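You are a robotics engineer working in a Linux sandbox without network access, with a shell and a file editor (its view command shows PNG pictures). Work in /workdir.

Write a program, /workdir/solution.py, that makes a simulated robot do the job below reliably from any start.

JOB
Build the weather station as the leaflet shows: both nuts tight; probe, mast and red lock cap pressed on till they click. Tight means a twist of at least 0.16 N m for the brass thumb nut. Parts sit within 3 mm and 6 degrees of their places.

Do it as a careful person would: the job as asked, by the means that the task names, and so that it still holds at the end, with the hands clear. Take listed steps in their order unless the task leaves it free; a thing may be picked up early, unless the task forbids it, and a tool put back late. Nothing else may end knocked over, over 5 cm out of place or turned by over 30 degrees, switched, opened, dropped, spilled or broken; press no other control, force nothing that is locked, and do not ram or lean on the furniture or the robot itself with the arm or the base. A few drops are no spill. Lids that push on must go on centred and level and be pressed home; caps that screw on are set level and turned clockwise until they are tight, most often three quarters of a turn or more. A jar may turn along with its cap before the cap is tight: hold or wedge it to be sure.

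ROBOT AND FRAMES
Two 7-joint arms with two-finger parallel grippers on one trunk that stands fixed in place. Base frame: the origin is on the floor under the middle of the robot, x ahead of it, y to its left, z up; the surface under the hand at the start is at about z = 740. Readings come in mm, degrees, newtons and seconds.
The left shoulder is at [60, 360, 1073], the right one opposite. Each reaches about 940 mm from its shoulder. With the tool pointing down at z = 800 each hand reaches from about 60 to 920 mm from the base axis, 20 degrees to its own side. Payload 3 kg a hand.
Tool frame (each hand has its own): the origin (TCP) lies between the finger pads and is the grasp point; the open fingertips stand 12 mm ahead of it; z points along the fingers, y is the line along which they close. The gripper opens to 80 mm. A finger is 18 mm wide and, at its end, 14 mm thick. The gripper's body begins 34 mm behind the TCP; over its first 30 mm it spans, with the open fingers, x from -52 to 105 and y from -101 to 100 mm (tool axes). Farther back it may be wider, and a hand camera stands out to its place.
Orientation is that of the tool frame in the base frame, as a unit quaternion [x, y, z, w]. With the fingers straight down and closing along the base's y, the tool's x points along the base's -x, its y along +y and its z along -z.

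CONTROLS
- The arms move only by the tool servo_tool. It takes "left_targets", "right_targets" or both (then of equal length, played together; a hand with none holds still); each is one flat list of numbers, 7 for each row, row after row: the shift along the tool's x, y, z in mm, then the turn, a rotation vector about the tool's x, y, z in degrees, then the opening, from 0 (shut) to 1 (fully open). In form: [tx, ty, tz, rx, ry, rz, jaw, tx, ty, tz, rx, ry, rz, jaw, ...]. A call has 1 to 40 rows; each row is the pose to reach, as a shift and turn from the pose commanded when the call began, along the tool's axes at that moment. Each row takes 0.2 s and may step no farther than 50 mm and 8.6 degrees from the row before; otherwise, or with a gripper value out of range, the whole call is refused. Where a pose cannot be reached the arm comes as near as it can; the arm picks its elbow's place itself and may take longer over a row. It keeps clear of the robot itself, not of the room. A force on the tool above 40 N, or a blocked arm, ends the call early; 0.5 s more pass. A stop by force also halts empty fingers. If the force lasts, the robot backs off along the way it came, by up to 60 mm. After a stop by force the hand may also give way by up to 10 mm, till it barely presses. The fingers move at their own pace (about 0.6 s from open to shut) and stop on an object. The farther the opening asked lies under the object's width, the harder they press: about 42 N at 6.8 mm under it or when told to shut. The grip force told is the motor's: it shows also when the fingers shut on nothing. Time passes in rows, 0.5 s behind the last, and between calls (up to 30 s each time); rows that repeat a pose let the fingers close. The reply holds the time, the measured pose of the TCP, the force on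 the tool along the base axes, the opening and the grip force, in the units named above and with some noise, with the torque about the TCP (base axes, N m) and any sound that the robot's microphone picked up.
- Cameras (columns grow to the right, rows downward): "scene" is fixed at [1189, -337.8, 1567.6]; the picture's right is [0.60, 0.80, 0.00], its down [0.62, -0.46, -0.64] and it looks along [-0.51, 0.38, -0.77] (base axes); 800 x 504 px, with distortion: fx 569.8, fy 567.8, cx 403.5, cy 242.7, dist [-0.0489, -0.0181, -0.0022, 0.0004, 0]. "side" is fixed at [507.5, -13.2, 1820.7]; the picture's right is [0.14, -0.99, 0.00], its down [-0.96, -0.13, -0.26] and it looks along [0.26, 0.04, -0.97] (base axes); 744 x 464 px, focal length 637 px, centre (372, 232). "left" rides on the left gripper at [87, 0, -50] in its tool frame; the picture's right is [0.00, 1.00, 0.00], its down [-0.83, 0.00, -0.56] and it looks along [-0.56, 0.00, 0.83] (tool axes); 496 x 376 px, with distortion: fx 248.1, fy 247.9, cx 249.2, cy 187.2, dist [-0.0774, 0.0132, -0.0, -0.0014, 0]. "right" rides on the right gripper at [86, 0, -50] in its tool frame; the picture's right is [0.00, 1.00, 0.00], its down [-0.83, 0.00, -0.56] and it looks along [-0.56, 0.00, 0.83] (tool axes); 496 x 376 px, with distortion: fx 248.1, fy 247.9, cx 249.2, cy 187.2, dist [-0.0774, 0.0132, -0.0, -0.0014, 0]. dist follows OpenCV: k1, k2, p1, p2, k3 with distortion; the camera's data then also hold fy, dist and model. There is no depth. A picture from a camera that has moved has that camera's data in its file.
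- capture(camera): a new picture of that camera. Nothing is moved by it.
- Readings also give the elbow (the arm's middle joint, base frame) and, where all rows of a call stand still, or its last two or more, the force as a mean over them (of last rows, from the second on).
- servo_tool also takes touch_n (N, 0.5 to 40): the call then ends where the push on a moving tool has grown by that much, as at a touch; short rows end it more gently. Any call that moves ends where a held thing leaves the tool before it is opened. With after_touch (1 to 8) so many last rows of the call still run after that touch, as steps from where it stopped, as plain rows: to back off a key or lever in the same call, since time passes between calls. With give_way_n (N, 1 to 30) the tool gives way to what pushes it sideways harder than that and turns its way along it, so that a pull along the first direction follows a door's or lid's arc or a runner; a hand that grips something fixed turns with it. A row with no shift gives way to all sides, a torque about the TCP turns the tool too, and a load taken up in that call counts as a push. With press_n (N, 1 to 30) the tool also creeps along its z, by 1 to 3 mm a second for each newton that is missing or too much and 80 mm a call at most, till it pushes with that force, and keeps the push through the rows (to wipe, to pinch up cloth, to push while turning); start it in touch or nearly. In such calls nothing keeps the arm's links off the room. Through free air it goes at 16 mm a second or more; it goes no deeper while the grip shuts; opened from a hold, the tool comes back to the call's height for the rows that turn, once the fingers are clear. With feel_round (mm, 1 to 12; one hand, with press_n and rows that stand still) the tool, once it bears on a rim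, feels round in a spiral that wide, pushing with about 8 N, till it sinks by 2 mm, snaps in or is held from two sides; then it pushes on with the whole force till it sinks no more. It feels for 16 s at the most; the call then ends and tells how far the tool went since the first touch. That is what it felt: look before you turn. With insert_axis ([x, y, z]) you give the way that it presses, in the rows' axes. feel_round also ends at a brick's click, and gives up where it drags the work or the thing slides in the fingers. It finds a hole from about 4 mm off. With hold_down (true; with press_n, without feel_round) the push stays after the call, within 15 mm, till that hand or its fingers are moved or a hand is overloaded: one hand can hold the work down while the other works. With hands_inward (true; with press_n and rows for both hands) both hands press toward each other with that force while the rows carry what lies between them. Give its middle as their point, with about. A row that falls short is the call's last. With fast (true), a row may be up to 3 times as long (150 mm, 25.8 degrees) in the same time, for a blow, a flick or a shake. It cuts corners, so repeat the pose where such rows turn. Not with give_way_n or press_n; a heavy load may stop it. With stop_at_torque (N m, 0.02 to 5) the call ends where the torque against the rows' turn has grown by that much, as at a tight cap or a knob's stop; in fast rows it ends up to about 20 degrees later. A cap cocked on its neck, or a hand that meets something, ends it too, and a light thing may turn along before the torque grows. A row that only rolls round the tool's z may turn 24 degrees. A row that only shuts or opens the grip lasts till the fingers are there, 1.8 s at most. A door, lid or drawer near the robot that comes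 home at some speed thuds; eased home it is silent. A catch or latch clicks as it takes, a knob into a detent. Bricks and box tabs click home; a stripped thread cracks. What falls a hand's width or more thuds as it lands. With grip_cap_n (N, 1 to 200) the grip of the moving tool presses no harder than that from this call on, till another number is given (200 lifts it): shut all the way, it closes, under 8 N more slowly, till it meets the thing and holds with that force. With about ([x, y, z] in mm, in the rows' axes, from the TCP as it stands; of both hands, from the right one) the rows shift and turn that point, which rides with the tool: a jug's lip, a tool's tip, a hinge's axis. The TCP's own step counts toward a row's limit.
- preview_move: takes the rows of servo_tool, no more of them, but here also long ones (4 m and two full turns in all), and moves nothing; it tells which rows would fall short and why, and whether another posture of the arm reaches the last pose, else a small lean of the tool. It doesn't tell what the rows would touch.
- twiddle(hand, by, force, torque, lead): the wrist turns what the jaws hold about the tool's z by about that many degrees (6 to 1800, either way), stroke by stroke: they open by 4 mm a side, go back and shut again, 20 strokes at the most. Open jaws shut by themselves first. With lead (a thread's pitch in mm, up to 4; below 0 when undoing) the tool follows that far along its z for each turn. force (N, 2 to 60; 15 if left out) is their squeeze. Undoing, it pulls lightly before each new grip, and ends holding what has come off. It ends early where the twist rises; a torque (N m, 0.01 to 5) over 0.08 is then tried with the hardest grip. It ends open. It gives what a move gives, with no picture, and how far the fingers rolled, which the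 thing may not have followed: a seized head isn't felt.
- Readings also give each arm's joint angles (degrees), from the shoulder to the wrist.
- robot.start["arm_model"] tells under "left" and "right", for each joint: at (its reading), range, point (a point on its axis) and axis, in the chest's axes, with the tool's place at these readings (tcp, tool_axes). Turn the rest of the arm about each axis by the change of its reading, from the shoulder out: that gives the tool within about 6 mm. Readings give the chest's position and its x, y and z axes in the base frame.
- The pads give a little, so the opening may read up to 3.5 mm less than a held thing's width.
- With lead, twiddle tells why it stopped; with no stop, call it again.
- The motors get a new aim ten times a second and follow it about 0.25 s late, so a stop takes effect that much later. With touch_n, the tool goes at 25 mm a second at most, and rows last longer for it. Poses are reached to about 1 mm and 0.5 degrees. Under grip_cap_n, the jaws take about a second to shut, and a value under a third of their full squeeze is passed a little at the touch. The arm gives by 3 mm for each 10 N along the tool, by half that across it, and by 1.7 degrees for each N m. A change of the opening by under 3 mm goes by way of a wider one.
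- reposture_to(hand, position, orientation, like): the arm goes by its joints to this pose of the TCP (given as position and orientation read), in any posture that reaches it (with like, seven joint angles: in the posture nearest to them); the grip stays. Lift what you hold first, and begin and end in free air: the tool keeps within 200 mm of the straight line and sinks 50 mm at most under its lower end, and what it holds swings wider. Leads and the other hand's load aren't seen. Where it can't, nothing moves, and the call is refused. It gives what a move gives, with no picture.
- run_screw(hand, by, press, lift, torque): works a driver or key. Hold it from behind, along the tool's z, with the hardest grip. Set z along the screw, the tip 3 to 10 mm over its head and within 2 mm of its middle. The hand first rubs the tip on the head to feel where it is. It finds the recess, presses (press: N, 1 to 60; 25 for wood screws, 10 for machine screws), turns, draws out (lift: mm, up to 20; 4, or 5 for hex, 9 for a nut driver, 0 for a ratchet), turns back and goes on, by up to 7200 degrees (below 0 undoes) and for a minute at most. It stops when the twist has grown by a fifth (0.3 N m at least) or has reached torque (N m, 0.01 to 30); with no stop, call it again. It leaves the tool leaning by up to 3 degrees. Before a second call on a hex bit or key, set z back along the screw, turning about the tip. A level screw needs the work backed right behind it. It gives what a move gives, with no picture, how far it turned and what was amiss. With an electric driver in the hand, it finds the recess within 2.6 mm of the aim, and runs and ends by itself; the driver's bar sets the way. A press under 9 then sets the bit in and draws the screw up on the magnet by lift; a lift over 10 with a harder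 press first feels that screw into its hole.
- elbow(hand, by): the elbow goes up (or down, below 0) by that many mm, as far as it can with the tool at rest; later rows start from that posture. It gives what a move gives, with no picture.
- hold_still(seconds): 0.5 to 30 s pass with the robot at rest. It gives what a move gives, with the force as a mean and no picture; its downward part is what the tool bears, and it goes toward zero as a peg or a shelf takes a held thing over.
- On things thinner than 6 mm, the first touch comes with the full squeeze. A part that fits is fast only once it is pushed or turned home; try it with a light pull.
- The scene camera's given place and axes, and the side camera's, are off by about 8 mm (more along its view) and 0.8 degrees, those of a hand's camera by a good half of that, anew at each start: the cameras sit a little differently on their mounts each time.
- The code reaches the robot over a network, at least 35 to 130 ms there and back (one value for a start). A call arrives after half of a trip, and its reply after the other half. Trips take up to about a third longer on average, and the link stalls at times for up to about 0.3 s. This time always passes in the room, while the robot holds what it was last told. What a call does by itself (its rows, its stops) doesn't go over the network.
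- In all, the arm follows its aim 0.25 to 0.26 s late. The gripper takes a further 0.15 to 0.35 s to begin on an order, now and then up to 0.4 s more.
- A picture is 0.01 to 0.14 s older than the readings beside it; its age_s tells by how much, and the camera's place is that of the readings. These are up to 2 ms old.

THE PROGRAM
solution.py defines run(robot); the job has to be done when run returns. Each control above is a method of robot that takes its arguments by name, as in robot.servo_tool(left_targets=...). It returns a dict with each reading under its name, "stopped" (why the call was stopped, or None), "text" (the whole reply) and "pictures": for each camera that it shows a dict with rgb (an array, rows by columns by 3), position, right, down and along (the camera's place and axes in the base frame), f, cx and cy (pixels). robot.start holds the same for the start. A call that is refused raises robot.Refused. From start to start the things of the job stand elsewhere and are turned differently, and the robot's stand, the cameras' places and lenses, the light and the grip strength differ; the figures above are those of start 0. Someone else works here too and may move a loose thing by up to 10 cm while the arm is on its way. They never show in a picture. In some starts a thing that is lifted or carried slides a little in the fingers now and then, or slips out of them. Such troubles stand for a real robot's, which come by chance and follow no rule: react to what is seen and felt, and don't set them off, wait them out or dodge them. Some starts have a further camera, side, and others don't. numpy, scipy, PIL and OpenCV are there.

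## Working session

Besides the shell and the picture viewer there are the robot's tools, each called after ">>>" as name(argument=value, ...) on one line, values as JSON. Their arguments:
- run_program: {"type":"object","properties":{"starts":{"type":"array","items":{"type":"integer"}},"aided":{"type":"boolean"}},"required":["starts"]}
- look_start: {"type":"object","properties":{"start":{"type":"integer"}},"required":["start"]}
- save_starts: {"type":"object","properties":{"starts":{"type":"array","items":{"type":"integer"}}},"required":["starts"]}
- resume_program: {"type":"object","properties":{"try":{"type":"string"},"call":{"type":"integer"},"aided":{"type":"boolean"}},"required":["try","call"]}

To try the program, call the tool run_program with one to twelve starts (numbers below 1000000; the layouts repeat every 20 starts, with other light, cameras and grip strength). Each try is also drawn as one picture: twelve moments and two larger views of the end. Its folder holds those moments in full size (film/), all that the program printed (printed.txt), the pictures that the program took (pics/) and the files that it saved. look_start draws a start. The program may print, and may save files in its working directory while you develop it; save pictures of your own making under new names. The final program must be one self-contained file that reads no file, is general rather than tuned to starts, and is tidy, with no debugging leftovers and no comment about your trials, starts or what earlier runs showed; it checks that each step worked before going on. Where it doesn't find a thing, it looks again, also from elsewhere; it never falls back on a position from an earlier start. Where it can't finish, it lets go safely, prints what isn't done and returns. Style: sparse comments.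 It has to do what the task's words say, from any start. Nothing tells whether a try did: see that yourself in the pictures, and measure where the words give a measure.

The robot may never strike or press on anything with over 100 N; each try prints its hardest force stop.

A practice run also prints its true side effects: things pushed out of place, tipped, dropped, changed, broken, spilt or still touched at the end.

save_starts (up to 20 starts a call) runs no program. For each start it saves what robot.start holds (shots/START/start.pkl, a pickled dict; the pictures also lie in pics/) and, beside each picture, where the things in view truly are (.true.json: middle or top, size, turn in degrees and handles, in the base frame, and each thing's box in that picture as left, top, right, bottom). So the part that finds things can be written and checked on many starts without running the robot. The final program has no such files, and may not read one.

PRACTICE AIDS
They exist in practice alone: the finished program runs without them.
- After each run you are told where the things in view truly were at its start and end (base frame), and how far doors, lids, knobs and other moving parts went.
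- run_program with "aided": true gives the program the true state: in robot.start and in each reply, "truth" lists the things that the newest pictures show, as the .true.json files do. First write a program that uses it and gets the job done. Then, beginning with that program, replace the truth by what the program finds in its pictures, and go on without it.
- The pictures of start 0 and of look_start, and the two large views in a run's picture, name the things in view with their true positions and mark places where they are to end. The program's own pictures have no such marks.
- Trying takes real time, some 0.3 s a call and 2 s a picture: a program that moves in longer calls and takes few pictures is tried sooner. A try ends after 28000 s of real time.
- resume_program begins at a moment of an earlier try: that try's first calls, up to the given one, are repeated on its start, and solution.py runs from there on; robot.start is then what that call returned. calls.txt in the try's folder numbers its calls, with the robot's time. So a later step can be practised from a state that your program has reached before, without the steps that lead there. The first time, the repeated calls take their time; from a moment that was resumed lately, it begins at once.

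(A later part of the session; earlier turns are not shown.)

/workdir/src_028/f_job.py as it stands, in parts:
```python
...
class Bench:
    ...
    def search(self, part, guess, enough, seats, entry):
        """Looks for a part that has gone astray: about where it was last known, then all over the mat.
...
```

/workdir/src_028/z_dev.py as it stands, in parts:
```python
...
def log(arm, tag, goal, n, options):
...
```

View /workdir/runs/028_start51/film.png

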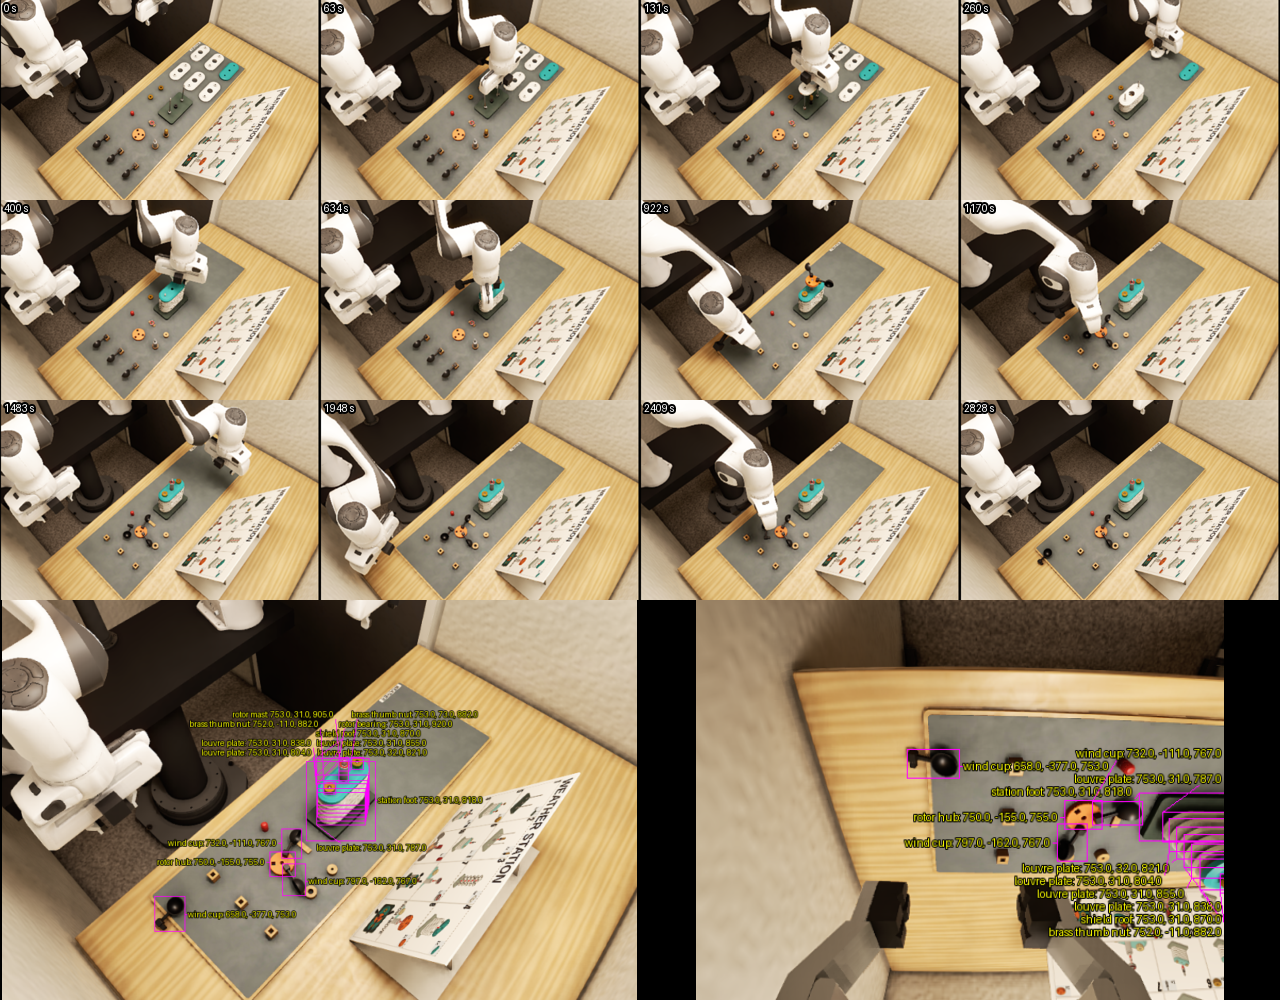

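```bash
cd /workdir; sed -n 803,846p runs/028_start51/log.txt | sed 's/ head pan.*//' | cut -c1-200; grep -n "^=== plan\|^DONE\|^track foot" runs/028_start54/log.txt | awk '/^[0-9]*:track foot/{ if ($0 ~ /\[ *-?[0-9]*[2-9]\.[0-9]* +-?[0-9]/ || $0 ~ /\[ *-?[0-9][0-9]\./) print; next} /DONE/{print}' | cut -c1-120
```

```text
=== plan cup [ 664.64 -269.04  766.52] 2
direct right lean 6 lift 0.00 yaw 180 180 release 0 cost 13.85
  913.7 r 16  [664.7 -271.2 824.7] e[0.1 -0.9 -2.2] r0.2 F[-0.1 -0.6 -0.8] Mz-0.03 op28.5 el-334 q4,31,3,114,11,34,-92
  pic 66 right drift 0.78
track cup 1 [(0.45), (0.44)] [ 0.75 -0.14  0.  ] -0.13
  916.3 r 3 touch=8 [666.3 -271.2 779.2] e[1.0 -1.0 -3.4] r0.1 F[-0.9 0.3 0.7] Mz-0.03 op28.5 el-339 q4,37,4,112,11,30,-92
  917.2 r 2  [665.8 -270.0 782.9] e[1.2 -0.4 -1.9] r0.1 F[-1.1 0.3 -0.3] Mz-0.01 op28.5 el-339 q4,37,4,113,11,30,-92
  918.2 r 2  [664.8 -270.0 782.8] e[0.5 -0.1 -1.3] r0.1 F[0.6 -0.1 -0.1] Mz0.03 op28.5 el-339 q4,37,4,113,11,30,-92
  919.1 r 2  [665.5 -269.3 782.8] e[0.8 1.0 -0.6] r0.1 F[-0.2 -0.4 0.3] Mz0.02 op28.5 el-339 q4,37,4,113,11,30,-92
  920.5 r 3  [665.3 -269.3 782.9] e[0.6 1.0 -0.5] r0.1 F[-0.6 -0.1 0.6] Mz0.00 op11.3 el-339 q4,37,4,113,11,30,-92
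hold [ 2.12 -0.   16.24] planned [ 0.89 -0.   15.45]
  921.9 r 4  [663.8 -270.1 814.3] e[-0.9 0.2 0.9] r0.1 F[0.4 0.2 0.3] Mz0.03 op11.3 el-339 q4,33,4,114,11,33,-91
  928.8 r 31  [753.2 14.7 986.3] e[0.2 1.5 0.7] r0.1 F[0.5 0.0 -0.5] Mz-0.02 op11.3 el-226 q26,51,3,54,3,72,-61
  pic 67 right drift 1.28
check_hold [(0.45), (0.46), (0.32)] [ 0.05 -0.37 -0.74] [-0.    0.79 -0.  ]
track foot 15 [(0.28), (0.38)] [1.56 0.14 0.  ] 2.11
track hub 3 [(0.31), (0.47)] [-1.56  0.65 -0.  ] -1.59
rotor 0.52 [753.79  29.86 924.48] [ 0.21  6.98 56.87] 119.20
  931.0 r 3  [751.6 14.2 967.5] e[-1.0 0.8 0.6] r0.2 F[0.9 0.1 -0.8] Mz-0.05 op11.3 el-231 q25,50,4,58,3,68,-62
  932.0 r 2  [752.6 13.3 967.9] e[-0.9 0.1 1.0] r0.2 F[-0.1 0.1 -0.6] Mz-0.03 op11.3 el-230 q25,51,4,58,3,68,-62
  933.0 r 2  [753.2 13.8 967.7] e[-0.4 0.0 0.8] r0.2 F[-0.5 0.2 0.8] Mz0.02 op11.3 el-230 q25,51,4,57,3,69,-62
height 13.50 off [ 0.48 -0.24] False
  934.3 r 3 touch=4 [753.4 13.4 960.6] e[-0.2 -0.4 7.7] r0.2 F[-0.7 -1.3 0.6] Mz0.03 op11.3 el-229 q25,51,4,58,3,68,-62 #3: TOUCH
height 6.40 off [ 0.68 -0.64] False
  947.5 r 5 press=8 feel_=3 [747.6 8.0 949.6] e[-6.0 -5.8 -11.0] r1.0 F[4.9 6.9 8.5] Mz-0.06 op11.4 el-234 q24,48,4,64,4,63,-62 went: [-5.9, -5.3, -1.5]
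height -4.60 off [-5.01 -5.76] False
height -4.60 off [-5.01 -5.76] False
  950.4 r 3  [748.4 10.3 950.1] e[0.8 2.3 0.5] r0.3 F[0.0 0.0 0.0] Mz0.00 op19.4 el-235 q24,49,5,64,3,63,-62
  951.9 r 5  [745.3 4.1 991.2] e[-2.3 -3.9 -8.4] r0.7 F[-1.2 0.1 -0.2] Mz0.02 op19.4 el-239 q24,46,5,62,3,68,-62
  pic 68 right drift 0.99
track foot 16 [(0.1), (0.23)] [4.28 5.84 0.  ] 0.35
track hub 4 [(0.01), (0.09)] [0.8  0.85 0.  ] -135.81
placed cup 0.06 [ 0.77 -0.42  0.14] 1.00 0.80
  955.6 r 7  [749.1 -24.3 1017.3] e[-0.0 0.0 0.7] r0.5 F[-0.4 -1.5 0.4] Mz-0.01 op79.7 el-244 q23,46,4,57,-1,76,-68
  pic 69 right drift 0.97
  959.0 r 13  [749.9 -24.3 1018.1] e[1.2 -0.9 1.5] r0.8 F[0.2 -1.0 -0.9] Mz0.00 op79.7 el-228 q30,45,-7,59,5,74,4
  pic 70 right drift 0.65
  962.5 r 14  [751.2 -25.2 1017.4] e[0.4 -0.4 0.8] r0.4 F[0.3 0.4 0.6] Mz0.03 op79.7 el-216 q36,49,-18,55,14,79,81
  pic 71 right drift 0.89
track foot 16 [(0.11), (0.22)] [3.52 5.92 0.  ] 0.95
track hub 4 [(0.02), (0.06)] [-0.05  0.37  0.  ] 0.00
placed cup 0.02 [-0.54  0.05  0.07] 0.60 -0.70
  969.1 r 12  [590.2 -341.4 1019.5] e[0.2 -1.4 -0.5] r0.4 F[-0.7 -0.5 -0.3] Mz-0.01 op79.7 el-358 q26,0,-24,126,-0,54,2
  973.9 l 18  [749.1 45.9 1046.3] e[-1.2 2.0 -0.2] r0.3 F[-0.1 -0.2 -0.6] Mz0.02 op79.9 el260 q18,43,9,59,-5,78,-68
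107:DONE probe
137:DONE plate
170:DONE plate
200:DONE plate
228:DONE plate
257:track foot 7 [(0.19), (0.5)] [-3.57 -0.34  0.  ] -1.70
259:DONE plate
288:DONE roof
314:track foot 9 [(0.28), (0.33)] [4.26 0.16 0.  ] 5.44
318:track foot 9 [(0.25), (0.4)] [ 4.78 -0.35  0.  ] 5.69
412:DONE nut
443:track foot 10 [(0.19), (0.5)] [ 5.15 -2.99  0.  ] -5.15
542:DONE nut
574:DONE mast
607:DONE bearing
640:DONE hub
674:DONE cup
709:DONE cup
741:DONE cup
776:DONE cap
```

```bash
cd /workdir; cat > dev/feel2.py <<'E'
import sys,re,glob
for f in sorted(sum([glob.glob(f'/workdir/runs/{p}*/log.txt') for p in sys.argv[2:]],[])):
    kind=None; cur=[]
    for l in open(f):
        if l.startswith('=== plan'): kind=l.split()[2]; cur=[]
        if l.startswith('height'):
            h='h'+l.split()[1][:-1]
            if not cur or cur[-1]!=h: cur.append(h)
        if cur and ('feel_' in l or 'touch=' in l or 'press=' in l or 'give_' in l):
            t=float(l.split()[0]); F=re.search(r'F\[(.*?)\]',l).group(1).split()
            F='F'+','.join(f'{float(x):.0f}' for x in F)
            if 'feel_' in l: cur.append(f"FEEL({t-t0:.0f}s {F} {'SANK' if 'SANK' in l else ''}{'snap' if 'heard' in l else ''} {(re.search(r'went: (.*?])',l) or [0,''])[1]})")
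            else: cur.append(re.search(r'(touch|press|give_)=\S+',l).group(0).replace('ouch=','')+('!' if 'TOUCH' in l else '')+('snap' if 'heard' in l else '')+(F if max(abs(float(x)) for x in F[1:].split(','))>2 else ''))
        if re.match(r'  \d',l): t0=float(l.split()[0])
        if (l.startswith('placed') or l.startswith('TROUBLE')) and cur:
            if kind in sys.argv[1].split(','): print(f.split('/')[-2][9:],kind,*cur,l[:30].strip() if l[0]=='T' else '')
            cur=[]
E
python3 dev/feel2.py cup 026 028 | grep FEEL; python3 dev/feel2.py cup 026 028 | grep -vc FEEL;  python3 dev/feel2.py nut,hub,bearing,plate,roof 026 028 | grep FEEL;  python3 dev/feel2.py nut,hub,bearing,plate,roof 026 028 | grep -v FEEL | awk '{print $2}' | sort | uniq -c
```

```text
45 cup h13.3 t4! h10.6 FEEL(18s F3,-5,10  [-2.0, 0.9, -0.9]) h0.0 
45 cup h13.3 t4! h9.3 FEEL(5s F0,0,2 SANK [0.1, -1.9, -10.9]) h-2.1 
50 cup h13.1 t4! h9.7 FEEL(17s F-2,-4,8  [-0.7, 1.0, -0.3]) h8.9 t4! h9.7 FEEL(17s F-0,1,7  [-1.5, -1.7, -0.8]) h8.6 t4! h9.1 FEEL(7s F0,1,2 SANK [2.5, -1.2, -10.3]) h-1.6 
51 cup h13.5 t4! h6.4 FEEL(13s F5,7,8  [-5.9, -5.3, -1.5]) h-4.6 
52 cup h12.4 t4! h4.0 FEEL(18s F2,0,7  [-1.5, -0.4, -0.1]) h-1.7 
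55 cup h13.1 t4! h5.0 FEEL(18s F-4,-4,7  [2.2, 0.5, -1.3]) h-4.9 
56 cup h12.4 t4! h7.9 FEEL(18s F-4,-1,8  [4.1, 0.7, -1.1]) h-2.0 
58 cup h13.4 t4! h9.8 FEEL(18s F-3,5,6  [-0.2, -0.5, -0.6]) h-1.0 
58 cup h12.7 t4! h4.9 FEEL(18s F-4,-1,8  [4.2, 0.9, -2.6]) h-3.0 
59 cup h13.3 t4! h8.4 FEEL(18s F-2,2,9  [1.2, -0.3, -0.3]) h-1.6 
59 cup h14.0 t4! h9.1 FEEL(6s F-1,-1,1 SANK [0.2, -3.1, -11.0]) h-2.2 
37
42 plate h57.7 t4! h43.3 FEEL(6s F-1,0,2 SANK [-0.4, 0.2, -47.6]) h-4.8 
42 plate h57.5 t4! h43.2 FEEL(5s F-0,0,1 SANK [0.9, -0.5, -45.8]) h-2.9 
42 plate h43.8 t4!F0,3,1 h30.2 FEEL(7s F0,-0,2 SANK [0.6, 1.4, -29.6]) h0.5 
42 roof h26.9 t4! h12.3 FEEL(3s F0,0,2 SANK [-0.4, 0.0, -11.8]) h-0.1 
43 plate h58.0 t4! h31.6 FEEL(20s F-7,-5,10  [0.8, 2.1, -0.2]) h-5.4 
43 roof h27.6 t4! h12.5 FEEL(5s F0,-0,2 SANK [0.1, 1.8, -12.6]) h-0.1 
43 nut h9.0 t4! h4.2 FEEL(12s F7,-4,8  [-9.2, -4.9, 0.5]) h-0.0 
44 plate h56.9 t4! h42.7 FEEL(6s F0,0,0 SANK [-0.5, 0.1, -47.3]) h-5.3 
44 plate h55.9 t4! h54.1 FEEL(7s F-0,1,0 SANK [-0.1, 2.1, -58.9]) h-4.8 
44 plate h59.3 t4! h43.5 FEEL(8s F0,1,1 SANK [-0.5, -1.1, -45.8]) h-3.3 
44 plate h44.3 t4! h29.5 FEEL(5s F1,0,1 SANK [-0.9, 0.2, -29.9]) h-0.4 
44 roof h27.1 t4! h12.9 FEEL(5s F-0,-1,0 SANK [-0.4, 1.7, -12.6]) h0.2 
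44 bearing h31.3 t4! h19.4 FEEL(16s F-1,5,0 SANK [-0.5, -0.7, -1.4]) h-0.9 
45 plate h58.8 t4! h44.5 FEEL(8s F0,0,0 SANK [0.0, 0.7, -50.0]) h-5.4 
45 plate h57.1 t4! h43.5 FEEL(6s F0,1,1 SANK [-0.6, -1.8, -46.6]) h-3.2 
45 roof h26.7 t4! h12.5 FEEL(3s F0,-0,1 SANK [0.7, -0.1, -12.6]) h-0.1 
45 bearing h31.1 t4! h2.0 FEEL(17s F-3,-6,8  [-0.1, 0.6, -0.2]) h-0.5 
45 hub h24.2 t4! h6.2 FEEL(18s F-5,-1,9  [1.1, 0.7, 0.1]) h-0.1 
50 roof h27.2 t4! h12.4 FEEL(5s F-0,-0,2 SANK [-1.4, -1.2, -12.6]) h0.1 
50 nut h9.0 t4! h4.2 FEEL(10s F-5,0,2 SANK [-1.1, -1.3, -4.3]) h0.1 
51 plate h57.8 t4! h43.1 FEEL(21s F2,1,6  [1.1, -0.6, -2.3]) h-7.2 
51 plate h61.8 t4! h47.9 FEEL(6s F0,1,-0 SANK [1.1, 0.0, -52.1]) h-5.2 
51 plate h58.3 t4! h42.7 FEEL(7s F0,0,-1 SANK [-1.1, -1.1, -49.0]) h-6.4 
51 plate h57.5 t4! h43.4 FEEL(6s F-0,1,1 SANK [-0.8, -1.3, -46.5]) h-3.1 
51 plate h43.9 t4!F-3,0,1 h17.9 FEEL(5s F1,-0,1 SANK [-0.3, -0.8, -17.6]) h0.1 
51 bearing h31.8 t4! h20.0 FEEL(4s F-0,-0,2 SANK [-0.2, -1.6, -20.3]) h-0.2 
51 hub h24.4 t4! h11.7 FEEL(4s F-1,0,1 SANK [-1.0, -1.2, -12.1]) h0.0 
52 plate h57.0 t4! h43.1 FEEL(20s F6,-1,4  [1.2, 0.4, -0.3]) h-5.6 
52 plate h59.4 t4!F4,-1,-2 h23.7 FEEL(20s F-12,-5,9  [2.3, 1.0, -1.4]) h-5.0 
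52 plate h56.8 t4!F3,-0,-1 h42.4 FEEL(8s F-1,1,1 SANK [0.9, -0.4, -48.8]) h-6.9 
52 plate h57.4 t4! h5.1 FEEL(6s F1,-1,1 SANK [-1.2, 0.7, 0.6]) h-2.6 
52 plate h43.7 t4! h29.6 FEEL(19s F6,-1,6  [-1.5, -0.5, 0.6]) h0.7 
52 roof h27.5 t4! h12.8 FEEL(6s F-0,1,0 SANK [0.8, 1.7, -12.5]) h-0.0 
52 hub h24.3 t4! h12.3 FEEL(11s F2,5,-0 SANK [-3.8, -0.7, 0.7]) h1.0 
53 plate h58.3 t4! h43.7 FEEL(6s F-0,-0,-0 SANK [-0.3, -0.1, -48.5]) h-5.1 
53 plate h58.2 t4! h43.7 FEEL(8s F-0,0,1 SANK [0.1, 1.3, -46.6]) h-3.0 
54 plate h57.8 t4! h53.4 FEEL(6s F-0,0,1 SANK [0.3, -0.6, -49.5]) h-6.4 
54 plate h61.4 t4! h35.1 FEEL(20s F-2,2,2  [2.4, 1.0, -1.0]) h-6.3 
54 plate h57.0 t4! h43.6 FEEL(6s F0,1,1 SANK [-0.7, -0.4, -46.6]) h-2.6 
54 plate h43.5 t4! h28.3 FEEL(19s F6,-8,8  [-3.8, 0.0, -1.4]) h-0.4 
54 roof h26.6 t4! h11.5 FEEL(9s F-2,1,1 SANK [0.7, -1.3, 0.0]) h-0.0 
54 nut h9.5 t4! h4.5 FEEL(15s F6,2,7  [2.1, 7.3, -5.0]) h-0.6 
54 nut h8.9 t4! h4.9 FEEL(11s F4,-3,0 SANK [0.2, -3.1, -5.1]) h-0.6 
54 bearing h30.7 t4! h3.9 FEEL(8s F-3,-2,2 SANK [1.2, 0.6, -0.3]) h0.6 
55 plate h62.5 t4! h46.9 FEEL(21s F-1,-10,8  [-3.1, 2.1, -1.1]) h-10.3 
55 plate h57.3 t4! h41.7 FEEL(6s F0,-0,1 SANK [-0.4, -0.8, -37.3]) h-7.2 
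55 plate h44.1 t4! h29.5 FEEL(6s F1,-0,2 SANK [-0.6, -0.3, -29.4]) h-0.3 
56 plate h61.8 t4! h47.1 FEEL(6s F0,0,1 SANK [-0.7, -0.2, -53.2]) h-7.7 
56 plate h43.2 t4! h29.0 FEEL(6s F-0,1,1 SANK [-0.5, 0.7, -28.7]) h-0.7 
57 plate h57.3 t4! h43.3 FEEL(20s F-9,-7,9  [1.0, 1.1, -0.2]) h-5.1 
57 plate h43.7 t4! h41.7 FEEL(6s F0,-0,0 SANK [-0.1, 1.8, -12.1]) h18.5 t4! h18.5 FEEL(8s F5,-2,0 SANK [-4.1, 0.2, 1.3]) h2.2 t4F5,-3,2 h1.9 FEEL(17s F0,0,9  [1.6, 0.2, -0.6]) h0.8 
57 roof h26.9 t4! h12.5 FEEL(4s F-0,-0,1 SANK [0.0, -1.8, -12.5]) h-0.3 
57 bearing h31.5 t4! h1.6 FEEL(6s F2,1,0 SANK [-0.6, -0.8, 0.0]) h0.7 
57 hub h26.5 t4! h12.4 FEEL(8s F2,5,-1 SANK [-2.8, -1.0, 0.6]) h1.3 
58 plate h57.9 t4! h30.4 FEEL(19s F-1,-3,8  [-2.1, 1.5, -1.1]) h-6.7 
58 plate h56.2 t4! h42.4 FEEL(7s F0,0,1 SANK [0.3, 1.0, -50.9]) h-8.1 
58 plate h57.6 t4! h43.7 FEEL(7s F0,1,2 SANK [0.8, 1.6, -46.6]) h-2.8 
58 plate h44.5 t4! h17.0 FEEL(16s F4,-2,0 SANK [-3.0, 0.1, 0.3]) h0.2 
58 roof h26.7 t4! h22.7 FEEL(9s F4,-2,-1 SANK [-2.2, 1.6, 0.5]) h0.6 
58 nut h8.0 t4! h3.9 FEEL(17s F5,1,7  [-0.7, 0.3, -5.7]) h-1.9 
58 hub h25.4 t4! h12.3 FEEL(3s F0,-0,-0 SANK [0.5, 0.2, -11.2]) h0.5 
59 plate h59.3 t4! h44.3 FEEL(20s F0,-2,5  [-1.0, 2.9, -0.8]) h-4.4 
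59 plate h43.0 t4! h29.5 FEEL(6s F-2,1,2 SANK [-0.8, 0.9, -29.5]) h-0.1 
60 plate h57.5 t4! h43.2 FEEL(20s F6,-1,5  [-2.0, 0.6, -0.3]) h-4.5 
60 plate h59.1 t4! h44.0 FEEL(7s F1,1,2 SANK [-0.7, 0.0, -35.5]) h-2.7 
60 nut h9.3 t4! h4.3 FEEL(12s F5,-1,-0 SANK [-2.3, 5.1, -3.8]) h0.6 
60 nut h9.0 t4! h4.0 FEEL(9s F4,-1,-0 SANK [1.9, -3.6, -0.1]) h0.1 
60 bearing h32.6 t4! h7.3 FEEL(8s F-3,-2,0 SANK [0.8, 0.6, 0.0]) h0.9 
     10 bearing
     11 hub
     25 nut
     39 plate
      7 roof
```

```bash
cd /workdir; python3 dev/feel2.py probe,mast,cap 026 028 | sort -k2,2 -s;  python3 dev/feel2.py cup,nut 028 | grep -v FEEL | sort -k2,2 -s | awk '{printf "%s %s %s %s | ",$2,$3,$4,$5}'
```

```text
42 cap h14.1 t4! h6.8 FEEL(18s F1,-6,8  [-1.1, 0.8, -0.2]) h1.8 t4!snapF0,-4,0 h1.0 
43 cap h12.2 t4! h1.8 FEEL(8s F-1,-1,2 SANKsnap [-0.8, -0.1, -1.2]) h0.3 
44 cap h12.1 t4! h6.9 FEEL(3s F-1,1,2 SANKsnap [-1.2, 0.6, -5.7]) h0.3 
45 cap h12.9 t4! h2.5 FEEL(6s F-1,-0,2 SANKsnap [-0.4, -0.3, -1.3]) h0.8 
48 cap h12.2 t4! h7.6 FEEL(6s F-2,1,1 SANKsnap [0.0, 0.3, -1.1]) h1.5 
50 cap h11.1 t4! h6.6 FEEL(13s F-1,-1,1 SANKsnap [-0.7, 0.0, -1.1]) h0.5 
52 cap h12.1 t4! h6.2 FEEL(18s F-4,6,9  [-0.3, -0.8, -0.1]) h1.9 t4!snapF-0,3,-1 h0.9 
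53 cap h11.6 t4! h2.7 FEEL(4s F-1,-0,0 SANKsnap [-0.3, 0.5, -1.1]) h1.3 
54 cap h11.9 t4! h0.8 t20snapF-5,5,16 h-0.4 
55 cap h11.9 t4! h4.7 FEEL(6s F-2,2,1 SANKsnap [0.3, 0.5, -1.0]) h-0.1 
56 cap h11.9 t4! h1.7 FEEL(8s F-0,0,1 SANK [-0.8, 1.2, -2.0]) h-0.8 t20snapF-4,3,18 h-0.4 
57 cap h11.9 t4! h1.7 FEEL(16s F-0,0,2 SANKsnap [0.3, 0.3, -1.0]) h0.3 
58 cap h11.6 t4! h2.9 FEEL(6s F-1,0,2 SANKsnap [0.3, -0.3, -1.4]) h1.0 
59 cap h12.3 t4!snap h0.6 
60 cap h12.3 t4! h1.9 FEEL(15s F0,-0,1 SANKsnap [0.0, 0.1, -1.0]) h0.8 
42 mast h13.6 t4!snap h0.6 
43 mast h13.4 t4!snapF4,3,-1 h0.6 
44 mast h12.5 t4!snapF3,2,-1 h0.0 
45 mast h14.3 t4! h10.6 FEEL(17s F1,-3,8  [-1.3, 2.1, -2.2]) h8.3 t4! h8.5 FEEL(17s F-1,3,8  [2.1, -1.4, -1.2]) h6.9 t4! h7.1 FEEL(19s F-1,-2,2 SANK [-2.7, -0.3, -36.6]) h-29.6 t20F-5,-4,17 t28F-7,-3,19 t3 t8 h12.8 t4 h-0.5 t20 t28 t3 t8 h13.4 t4 h-1.0 t20 t28 t3 t8 h12.6 t4 h-1.1 t20 t28 t3 t8 TROUBLE the mast does not go o
45 mast h12.7 t4! h10.3 FEEL(2s F-0,1,0 SANKsnap [-0.2, 0.6, -0.7]) h1.3 
48 mast h13.2 t4!snap h1.9 FEEL(6s F0,-0,1 SANK [-0.2, -0.2, 0.0]) h1.9 
50 mast h12.6 t4snap h0.5 
51 mast h14.7 t4! h10.1 FEEL(5s F-0,0,1 SANKsnap [1.0, 0.5, -11.9]) h-1.8 
52 mast h14.0 t4! h1.3 t20snapF-2,0,13 h0.1 
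53 mast h12.9 t4!snap h0.4 
54 mast h12.4 t4! h9.8 FEEL(3s F-0,1,0 SANKsnap [0.5, 0.4, -0.7]) h0.1 
55 mast h13.4 t4!snap h0.8 
56 mast h12.8 t4 h1.6 FEEL(2s F0,-1,0 SANKsnap [0.0, 0.7, -0.9]) h0.5 
57 mast h13.3 t4!snap h1.3 
58 mast h13.9 t4! h9.8 FEEL(4s F-0,0,1 SANKsnap [-0.4, 0.8, -10.9]) h-1.5 
59 mast h14.2 t4!snap h0.4 
60 mast h12.7 t4!snapF3,3,-1 h0.5 
42 probe h13.9 t4! h7.0 FEEL(4s F-0,1,-0 SANKsnap [0.5, 0.5, -5.2]) h0.4 
43 probe h15.2 t4! h6.7 FEEL(6s F-0,1,1 SANKsnap [-0.4, 0.1, -4.8]) h0.8 
44 probe h15.2 t4! h7.2 FEEL(6s F-0,-1,-1 SANKsnap [-0.1, 0.0, -5.1]) h0.3 
45 probe h15.5 t4!F0,0,-4 h6.5 FEEL(6s F0,-1,-0 SANKsnap [0.1, 0.4, -4.9]) h0.4 
48 probe h14.8 t4!F-0,0,-3 h6.8 FEEL(4s F-1,-1,0 SANKsnap [0.0, -0.1, -4.9]) h0.4 
50 probe h15.1 t4! h11.2 FEEL(4s F-0,-0,2 SANKsnap [-1.0, 0.0, -5.5]) h0.7 
51 probe h16.2 t4! h5.1 FEEL(6s F-0,0,-0 SANKsnap [-0.8, 0.6, -4.7]) h0.3 
52 probe h16.4 t4! h11.1 FEEL(4s F1,0,1 SANKsnap [-0.2, 0.0, -5.5]) h0.7 
53 probe h14.9 t4! h5.6 FEEL(4s F-1,-0,1 SANKsnap [0.5, -0.1, -4.5]) h0.4 
54 probe h13.4 t4!F-1,-0,-3 h7.3 FEEL(4s F0,0,-1 SANKsnap [-0.8, 0.2, -5.2]) h0.7 
55 probe h15.3 t4!F2,0,-3 h6.2 FEEL(6s F-0,-0,-0 SANKsnap [0.8, 0.4, -4.7]) h0.4 
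56 probe h14.9 t4!F0,0,-3 h6.9 FEEL(4s F-1,-0,2 SANKsnap [-0.4, 0.1, -4.8]) h0.6 
57 probe h15.4 t4! h6.0 FEEL(6s F0,-0,0 SANKsnap [-0.4, 0.5, -4.5]) h0.8 
58 probe h16.1 t4! h6.9 FEEL(4s F-2,-0,1 SANKsnap [0.4, 0.4, -4.9]) h0.5 
59 probe h14.8 t4! h7.0 FEEL(4s F-0,0,-0 SANKsnap [0.3, 0.5, -5.3]) h0.6 
60 probe h15.1 t4! h11.3 FEEL(4s F0,-1,-0 SANKsnap [1.5, -0.1, -5.6]) h0.6 
cup h12.5 t4 h0.6 | cup h12.7 t4 h-0.8 | cup h13.1 t4 h0.4 | cup h11.3 t4 h-0.0 | cup h12.8 t4 h0.5 | cup h12.4 t4 h0.2 | cup h13.3 t4 h-1.0 | cup h12.9 t4! h0.4 | cup h12.9 t4 h-0.2 | cup h13.2 t4 h-0.6 | cup h12.9 t4 h0.2 | cup h12.2 t4 h-0.3 | cup h12.7 t4 h0.4 | cup h13.3 t4 h-0.2 | cup h12.5 t4 h-0.1 | cup h12.6 t4 h0.3 | cup h13.0 t4 h-0.3 | cup h12.9 t4 h-0.2 | cup h12.7 t4! h0.8 | cup h14.6 t4 h0.6 | cup h13.6 t4 h-0.2 | cup h13.9 t4 h0.2 | nut h11.0 t4! h0.0 | nut h9.9 t4! h-0.0 | nut h8.8 t4 h-0.2 | nut h9.7 t4! h-0.2 | nut h8.7 t4! h-0.0 | nut h9.0 t4! h-0.0 | nut h9.5 t4! h-0.3 | nut h8.4 t4 h-0.3 | nut h9.0 t4! h-0.2 | nut h9.2 t4! h-0.7 | nut h9.4 t4!F4,-1,0 h-0.1 | nut h8.8 t4!F-0,-2,-3 h-0.3 | nut h8.4 t4! h-0.3 | nut h9.0 t4! h-0.3 | nut h9.4 t4! h0.0 | 
```

```bash
cd /workdir; (sed -n 1591,1608p runs/028_start51/log.txt; sed -n 2073,2086p runs/028_start51/log.txt;  sed -n 2820,2843p runs/028_start51/log.txt; echo; grep -B14 -A3 "^TROUBLE" runs/028_start58/log.txt ) | sed 's/ head pan.*//' | grep -v "  pic" | cut -c1-175
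```

```text
handover right cost 62.65 gap 13.80 at [ 650.57 -208.8   868.52] [ 0.19  0.74 -0.64] [-0.19 -0.65 -0.74]
  1687.2 r 18  [720.3 -224.1 828.7] e[0.4 0.6 0.8] r0.3 F[0.5 0.8 0.5] Mz0.02 op51.0 el-313 q9,40,2,98,4,42,-62
  1689.1 r 7  [720.0 -228.9 813.0] e[-0.1 -1.3 -0.7] r0.3 F[1.3 -0.3 0.7] Mz-0.03 op51.0 el-331 q3,42,8,98,-0,41,-89
track cup 1 [(0.44), (0.44)] [0.43 0.62 0.  ] -0.42
  1691.8 r 3 touch=8 [719.9 -226.5 767.8] e[-0.3 -0.0 -1.3] r0.3 F[0.5 -0.1 0.6] Mz-0.01 op51.0 el-324 q5,47,6,96,1,38,-89
  1692.7 r 2  [720.9 -227.2 767.9] e[0.5 -0.2 -1.9] r0.3 F[-0.3 -0.4 0.4] Mz0.01 op51.0 el-324 q5,47,6,96,1,38,-90
  1693.7 r 2  [720.3 -227.3 769.0] e[0.5 -0.4 -1.4] r0.3 F[-0.3 -0.5 0.1] Mz0.01 op51.0 el-328 q5,47,6,96,1,38,-90
  1695.2 r 3  [720.4 -227.3 769.0] e[0.6 -0.4 -1.4] r0.3 F[0.1 1.2 0.3] Mz0.01 op34.5 el-328 q5,47,6,96,1,38,-90
hold [-45.38   7.    18.43] planned [-45.17   7.    18.14]
  1696.6 r 4  [719.6 -226.8 800.2] e[-0.2 0.1 -0.2] r0.3 F[-1.3 -0.1 -0.2] Mz0.02 op34.5 el-329 q4,43,7,97,1,40,-89
  1697.8 r 0 like=[ 15.  43.  -5.  97.  14.  40. -97.] [720.1 -226.8 800.4] e[0.3 0.1 -0.0] r0.3 F[0.4 0.1 -0.2] Mz0.01 op34.5 el-295 q15,43,-5,97,14,41,-97
  1699.3 r 5  [705.4 -231.1 800.5] e[0.1 0.2 0.1] r0.2 F[-0.5 0.5 0.4] Mz-0.01 op34.5 el-381 q-10,42,20,107,29,29,-146
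  1700.4 r 0 like=[   1.   40.    8.  106.   41.   32. -154.] [705.4 -231.7 800.8] e[0.1 -0.4 0.4] r0.2 F[-0.2 -0.2 -0.5] Mz0.01 op34.2 el-344 q1,40,8,105,42,33,-154
  1701.4 r 0 like=[   7.   40.    2.  105.   47.   35. -157.] [706.0 -230.8 800.1] e[0.7 0.5 -0.3] r0.2 F[-0.1 0.4 -0.6] Mz0.01 op34.2 el-321 q8,40,0,104,48,36,-157
  1702.8 r 4  [692.9 -234.6 824.5] e[-0.7 0.2 0.1] r0.2 F[-0.1 -0.2 0.1] Mz-0.05 op34.2 el-375 q-8,37,14,109,64,39,-199
STRAIN 1.17 [2.  2.  1.8 1.6 1.6 1.6 1.6] [  -8.3   37.4   13.9  109.1   64.5   39.3 -199. ]
TROUBLE the right hand was stopped on its way
handover right cost 65.47 gap 26.67 at [655.34 201.17 958.52] [ 0.17  0.54 -0.83] [-0.24 -0.83 -0.49]
  2110.3 l 17  [590.7 340.6 1018.5] e[0.7 0.6 -1.5] r0.2 F[-0.1 -0.6 0.4] Mz0.02 op79.9 el356 q23,1,-21,126,0,53,2
  2115.7 r 23  [720.0 -220.2 814.3] e[1.2 -1.5 0.3] r0.1 F[-0.8 0.6 0.4] Mz0.04 op51.0 el-283 q21,42,-10,98,18,42,-100
track cup 1 [(0.43), (0.43)] [0.96 0.03 0.  ] -0.73
  2118.4 r 3 touch=8 [719.7 -215.8 769.6] e[0.6 2.5 0.7] r0.2 F[0.4 0.2 -0.2] Mz-0.01 op51.0 el-271 q21,47,-10,96,20,38,-100
  2119.3 r 2  [719.4 -218.6 768.7] e[0.4 2.0 0.2] r0.2 F[0.2 -0.7 -0.1] Mz0.00 op51.0 el-277 q20,47,-10,96,20,38,-100
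  2120.9 r 3  [719.4 -218.7 768.7] e[0.4 1.9 0.2] r0.2 F[0.8 0.1 -0.8] Mz0.04 op34.7 el-277 q20,47,-10,96,20,38,-100
hold [-45.1   7.   17.8] planned [-45.17   7.    18.14]
  2122.2 r 4  [719.2 -219.2 797.5] e[0.2 1.4 -1.0] r0.2 F[0.5 -1.0 0.0] Mz0.01 op34.7 el-272 q21,44,-10,97,19,40,-100
  2130.2 r 36  [692.3 171.5 968.6] e[0.4 2.0 1.2] r0.3 F[-0.2 0.8 0.6] Mz0.04 op34.7 el-202 q31,46,10,76,23,32,-120
check_hold [(0.36), (0.42), (0.08)] [14.98 -0.13 24.47] [ 0.   35.54  0.  ]
TROUBLE the cup has shifted in the fingers
handover right cost 70.59 gap 30.00 at [ 650.57 -208.8   898.52] [-0.08  0.71 -0.7 ] [ 0.07 -0.83 -0.55]
  2774.2 l 16  [589.2 343.3 1021.8] e[-0.8 3.3 1.8] r0.0 F[-0.2 1.1 -0.2] Mz0.00 op79.9 el355 q28,0,-26,126,0,54,2
  2778.0 r 16  [686.9 -183.9 815.3] e[-1.4 -2.9 1.9] r0.1 F[0.5 0.0 0.5] Mz0.02 op51.0 el-219 q39,39,-22,110,-5,27,72
track cup 1 [(0.44), (0.44)] [ 0.45 -0.66 -0.  ] -0.35
  2780.8 r 3 touch=8 [688.7 -180.2 770.5] e[-0.5 0.7 2.5] r0.4 F[-0.6 1.9 0.2] Mz0.03 op51.0 el-212 q38,45,-21,107,-4,24,73
  2781.7 r 2  [689.0 -180.1 770.2] e[-0.4 1.8 3.8] r0.6 F[-2.6 0.3 3.5] Mz0.09 op50.6 el-212 q38,45,-21,107,-4,23,73
  2782.7 r 2  [689.3 -180.0 770.1] e[-0.0 3.0 5.1] r0.8 F[-4.7 -0.6 8.3] Mz0.11 op49.9 el-212 q38,45,-21,107,-4,23,73
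  2783.7 r 2  [689.2 -180.3 769.7] e[0.1 3.8 6.1] r1.2 F[-5.3 1.9 10.9] Mz0.17 op50.7 el-212 q38,45,-21,108,-4,22,73
  2785.5 r 3  [690.0 -182.0 766.0] e[0.9 2.1 2.4] r0.3 F[-1.0 1.1 3.9] Mz-0.01 op33.9 el-211 q38,46,-21,107,-4,23,73
hold [-41.52   7.    24.61] planned [-41.87   7.    27.28]
  2786.8 r 4  [690.2 -182.6 794.9] e[1.1 1.5 1.3] r0.2 F[-0.6 -0.6 0.2] Mz-0.03 op33.9 el-216 q38,42,-22,108,-4,26,72
  2789.9 r 12  [693.6 -204.5 794.9] e[2.3 0.4 0.7] r0.4 F[0.8 0.5 -0.6] Mz-0.07 op33.9 el-374 q-10,42,22,109,-7,24,-28
  2791.0 r 0 like=[ -0.  39.  13. 110.   7.  24. -38.] [691.0 -205.2 793.9] e[-0.3 -0.3 -0.3] r0.2 F[-0.8 -0.8 0.7] Mz-0.02 op33.9 el-346 q-1,40,14,110,6,24,-37
  2792.1 r 0 like=[ 10.  39.   4. 109.  20.  26. -46.] [691.1 -205.0 794.6] e[-0.2 -0.1 0.4] r0.1 F[-1.0 0.5 0.3] Mz-0.01 op33.9 el-315 q9,39,4,109,19,25,-46
  2793.7 r 5  [691.8 -214.1 793.9] e[-0.2 -0.3 -0.3] r0.3 F[-0.7 -0.6 -0.4] Mz0.03 op33.9 el-374 q-10,42,21,108,17,29,-87
  2794.7 r 0 like=[  1.  40.  10. 107.  31.  31. -95.] [692.5 -214.0 794.5] e[0.5 -0.2 0.3] r0.3 F[-1.0 -0.4 -0.5] Mz-0.02 op33.9 el-349 q-0,40,12,107,29,31,-94
  2795.8 r 0 like=[  11.   40.   -0.  106.   41.   35. -101.] [692.0 -213.8 794.3] e[-0.0 0.0 0.1] r0.3 F[-0.5 -0.2 -1.1] Mz0.02 op33.9 el-306 q11,40,-1,106,41,35,-101
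  2797.8 r 7  [693.1 -225.8 806.8] e[0.1 0.6 0.6] r0.2 F[0.8 0.1 0.1] Mz-0.01 op33.9 el-373 q-6,42,13,102,42,45,-158
  2798.9 r 0 like=[   6.   41.   -1.  101.   52.   50. -163.] [693.3 -225.9 806.7] e[0.3 0.5 0.5] r0.1 F[-0.4 -0.5 -0.1] Mz0.01 op33.9 el-342 q4,41,1,101,51,49,-162
  2801.7 r 11  [692.6 -234.3 906.0] e[-1.0 -0.8 -1.8] r0.2 F[-0.4 -0.9 -0.8] Mz0.01 op33.9 el-371 q-6,33,8,102,48,61,-186
check_hold [(0.19), (0.26), (0.15)] [ 8.4   0.1  12.84] [-0.   19.56  0.  ]
TROUBLE the cup has shifted in the fingers

height -3.00 off [4.62 1.47] False
height -3.00 off [4.62 1.47] False
  884.1 r 3  [765.0 56.7 950.4] e[-1.6 0.1 0.9] r0.0 F[-0.8 -0.4 -0.4] Mz-0.02 op18.9 el-204 q28,60,6,44,-6,69,5
  885.8 r 5  [768.2 55.0 994.7] e[1.6 -1.6 -4.8] r0.0 F[0.7 0.2 1.0] Mz-0.01 op18.9 el-193 q29,68,6,23,-7,82,4
track foot 15 [(0.17), (0.38)] [-4.96 -1.63  0.  ] 0.68
track hub 3 [(0.41), (0.43)] [ 0.15  0.1  -0.  ] 0.00
rotor 0.43 [747.74  47.07 923.48] [-0.25  4.02 57.16] 120.30
placed cup 0.51 [-0.81  0.02 -0.59] 4.20 0.00
DONE cup

=== plan cup [ 655.94 -255.28  767.36] 2
direct right lean 6 lift 0.00 yaw 180 180 release 0 cost 14.60
STRAIN 0.55 [2.1 3.9 4.7 5.4 5.9 6.4 6.8 7.2 7.5 7.5 7.6 7.7 7.7 7.7 7.7 7.7 7.7] [29.  67.9  6.2 23.4 -6.6 82.2  4.3]
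TROUBLE the right hand was stopped on its way
  888.3 r 1  [757.7 19.6 993.2] e[0.6 0.1 -2.6] r0.3 F[0.4 0.5 -0.7] Mz-0.01 op80.2 el-224 q26,50,5,56,-5,68,-3
  892.1 r 16  [658.8 -303.3 882.1] e[-1.4 -0.0 -0.7] r0.3 F[-0.2 1.2 0.3] Mz0.00 op80.2 el-349 q1,24,6,115,-16,42,-76
```

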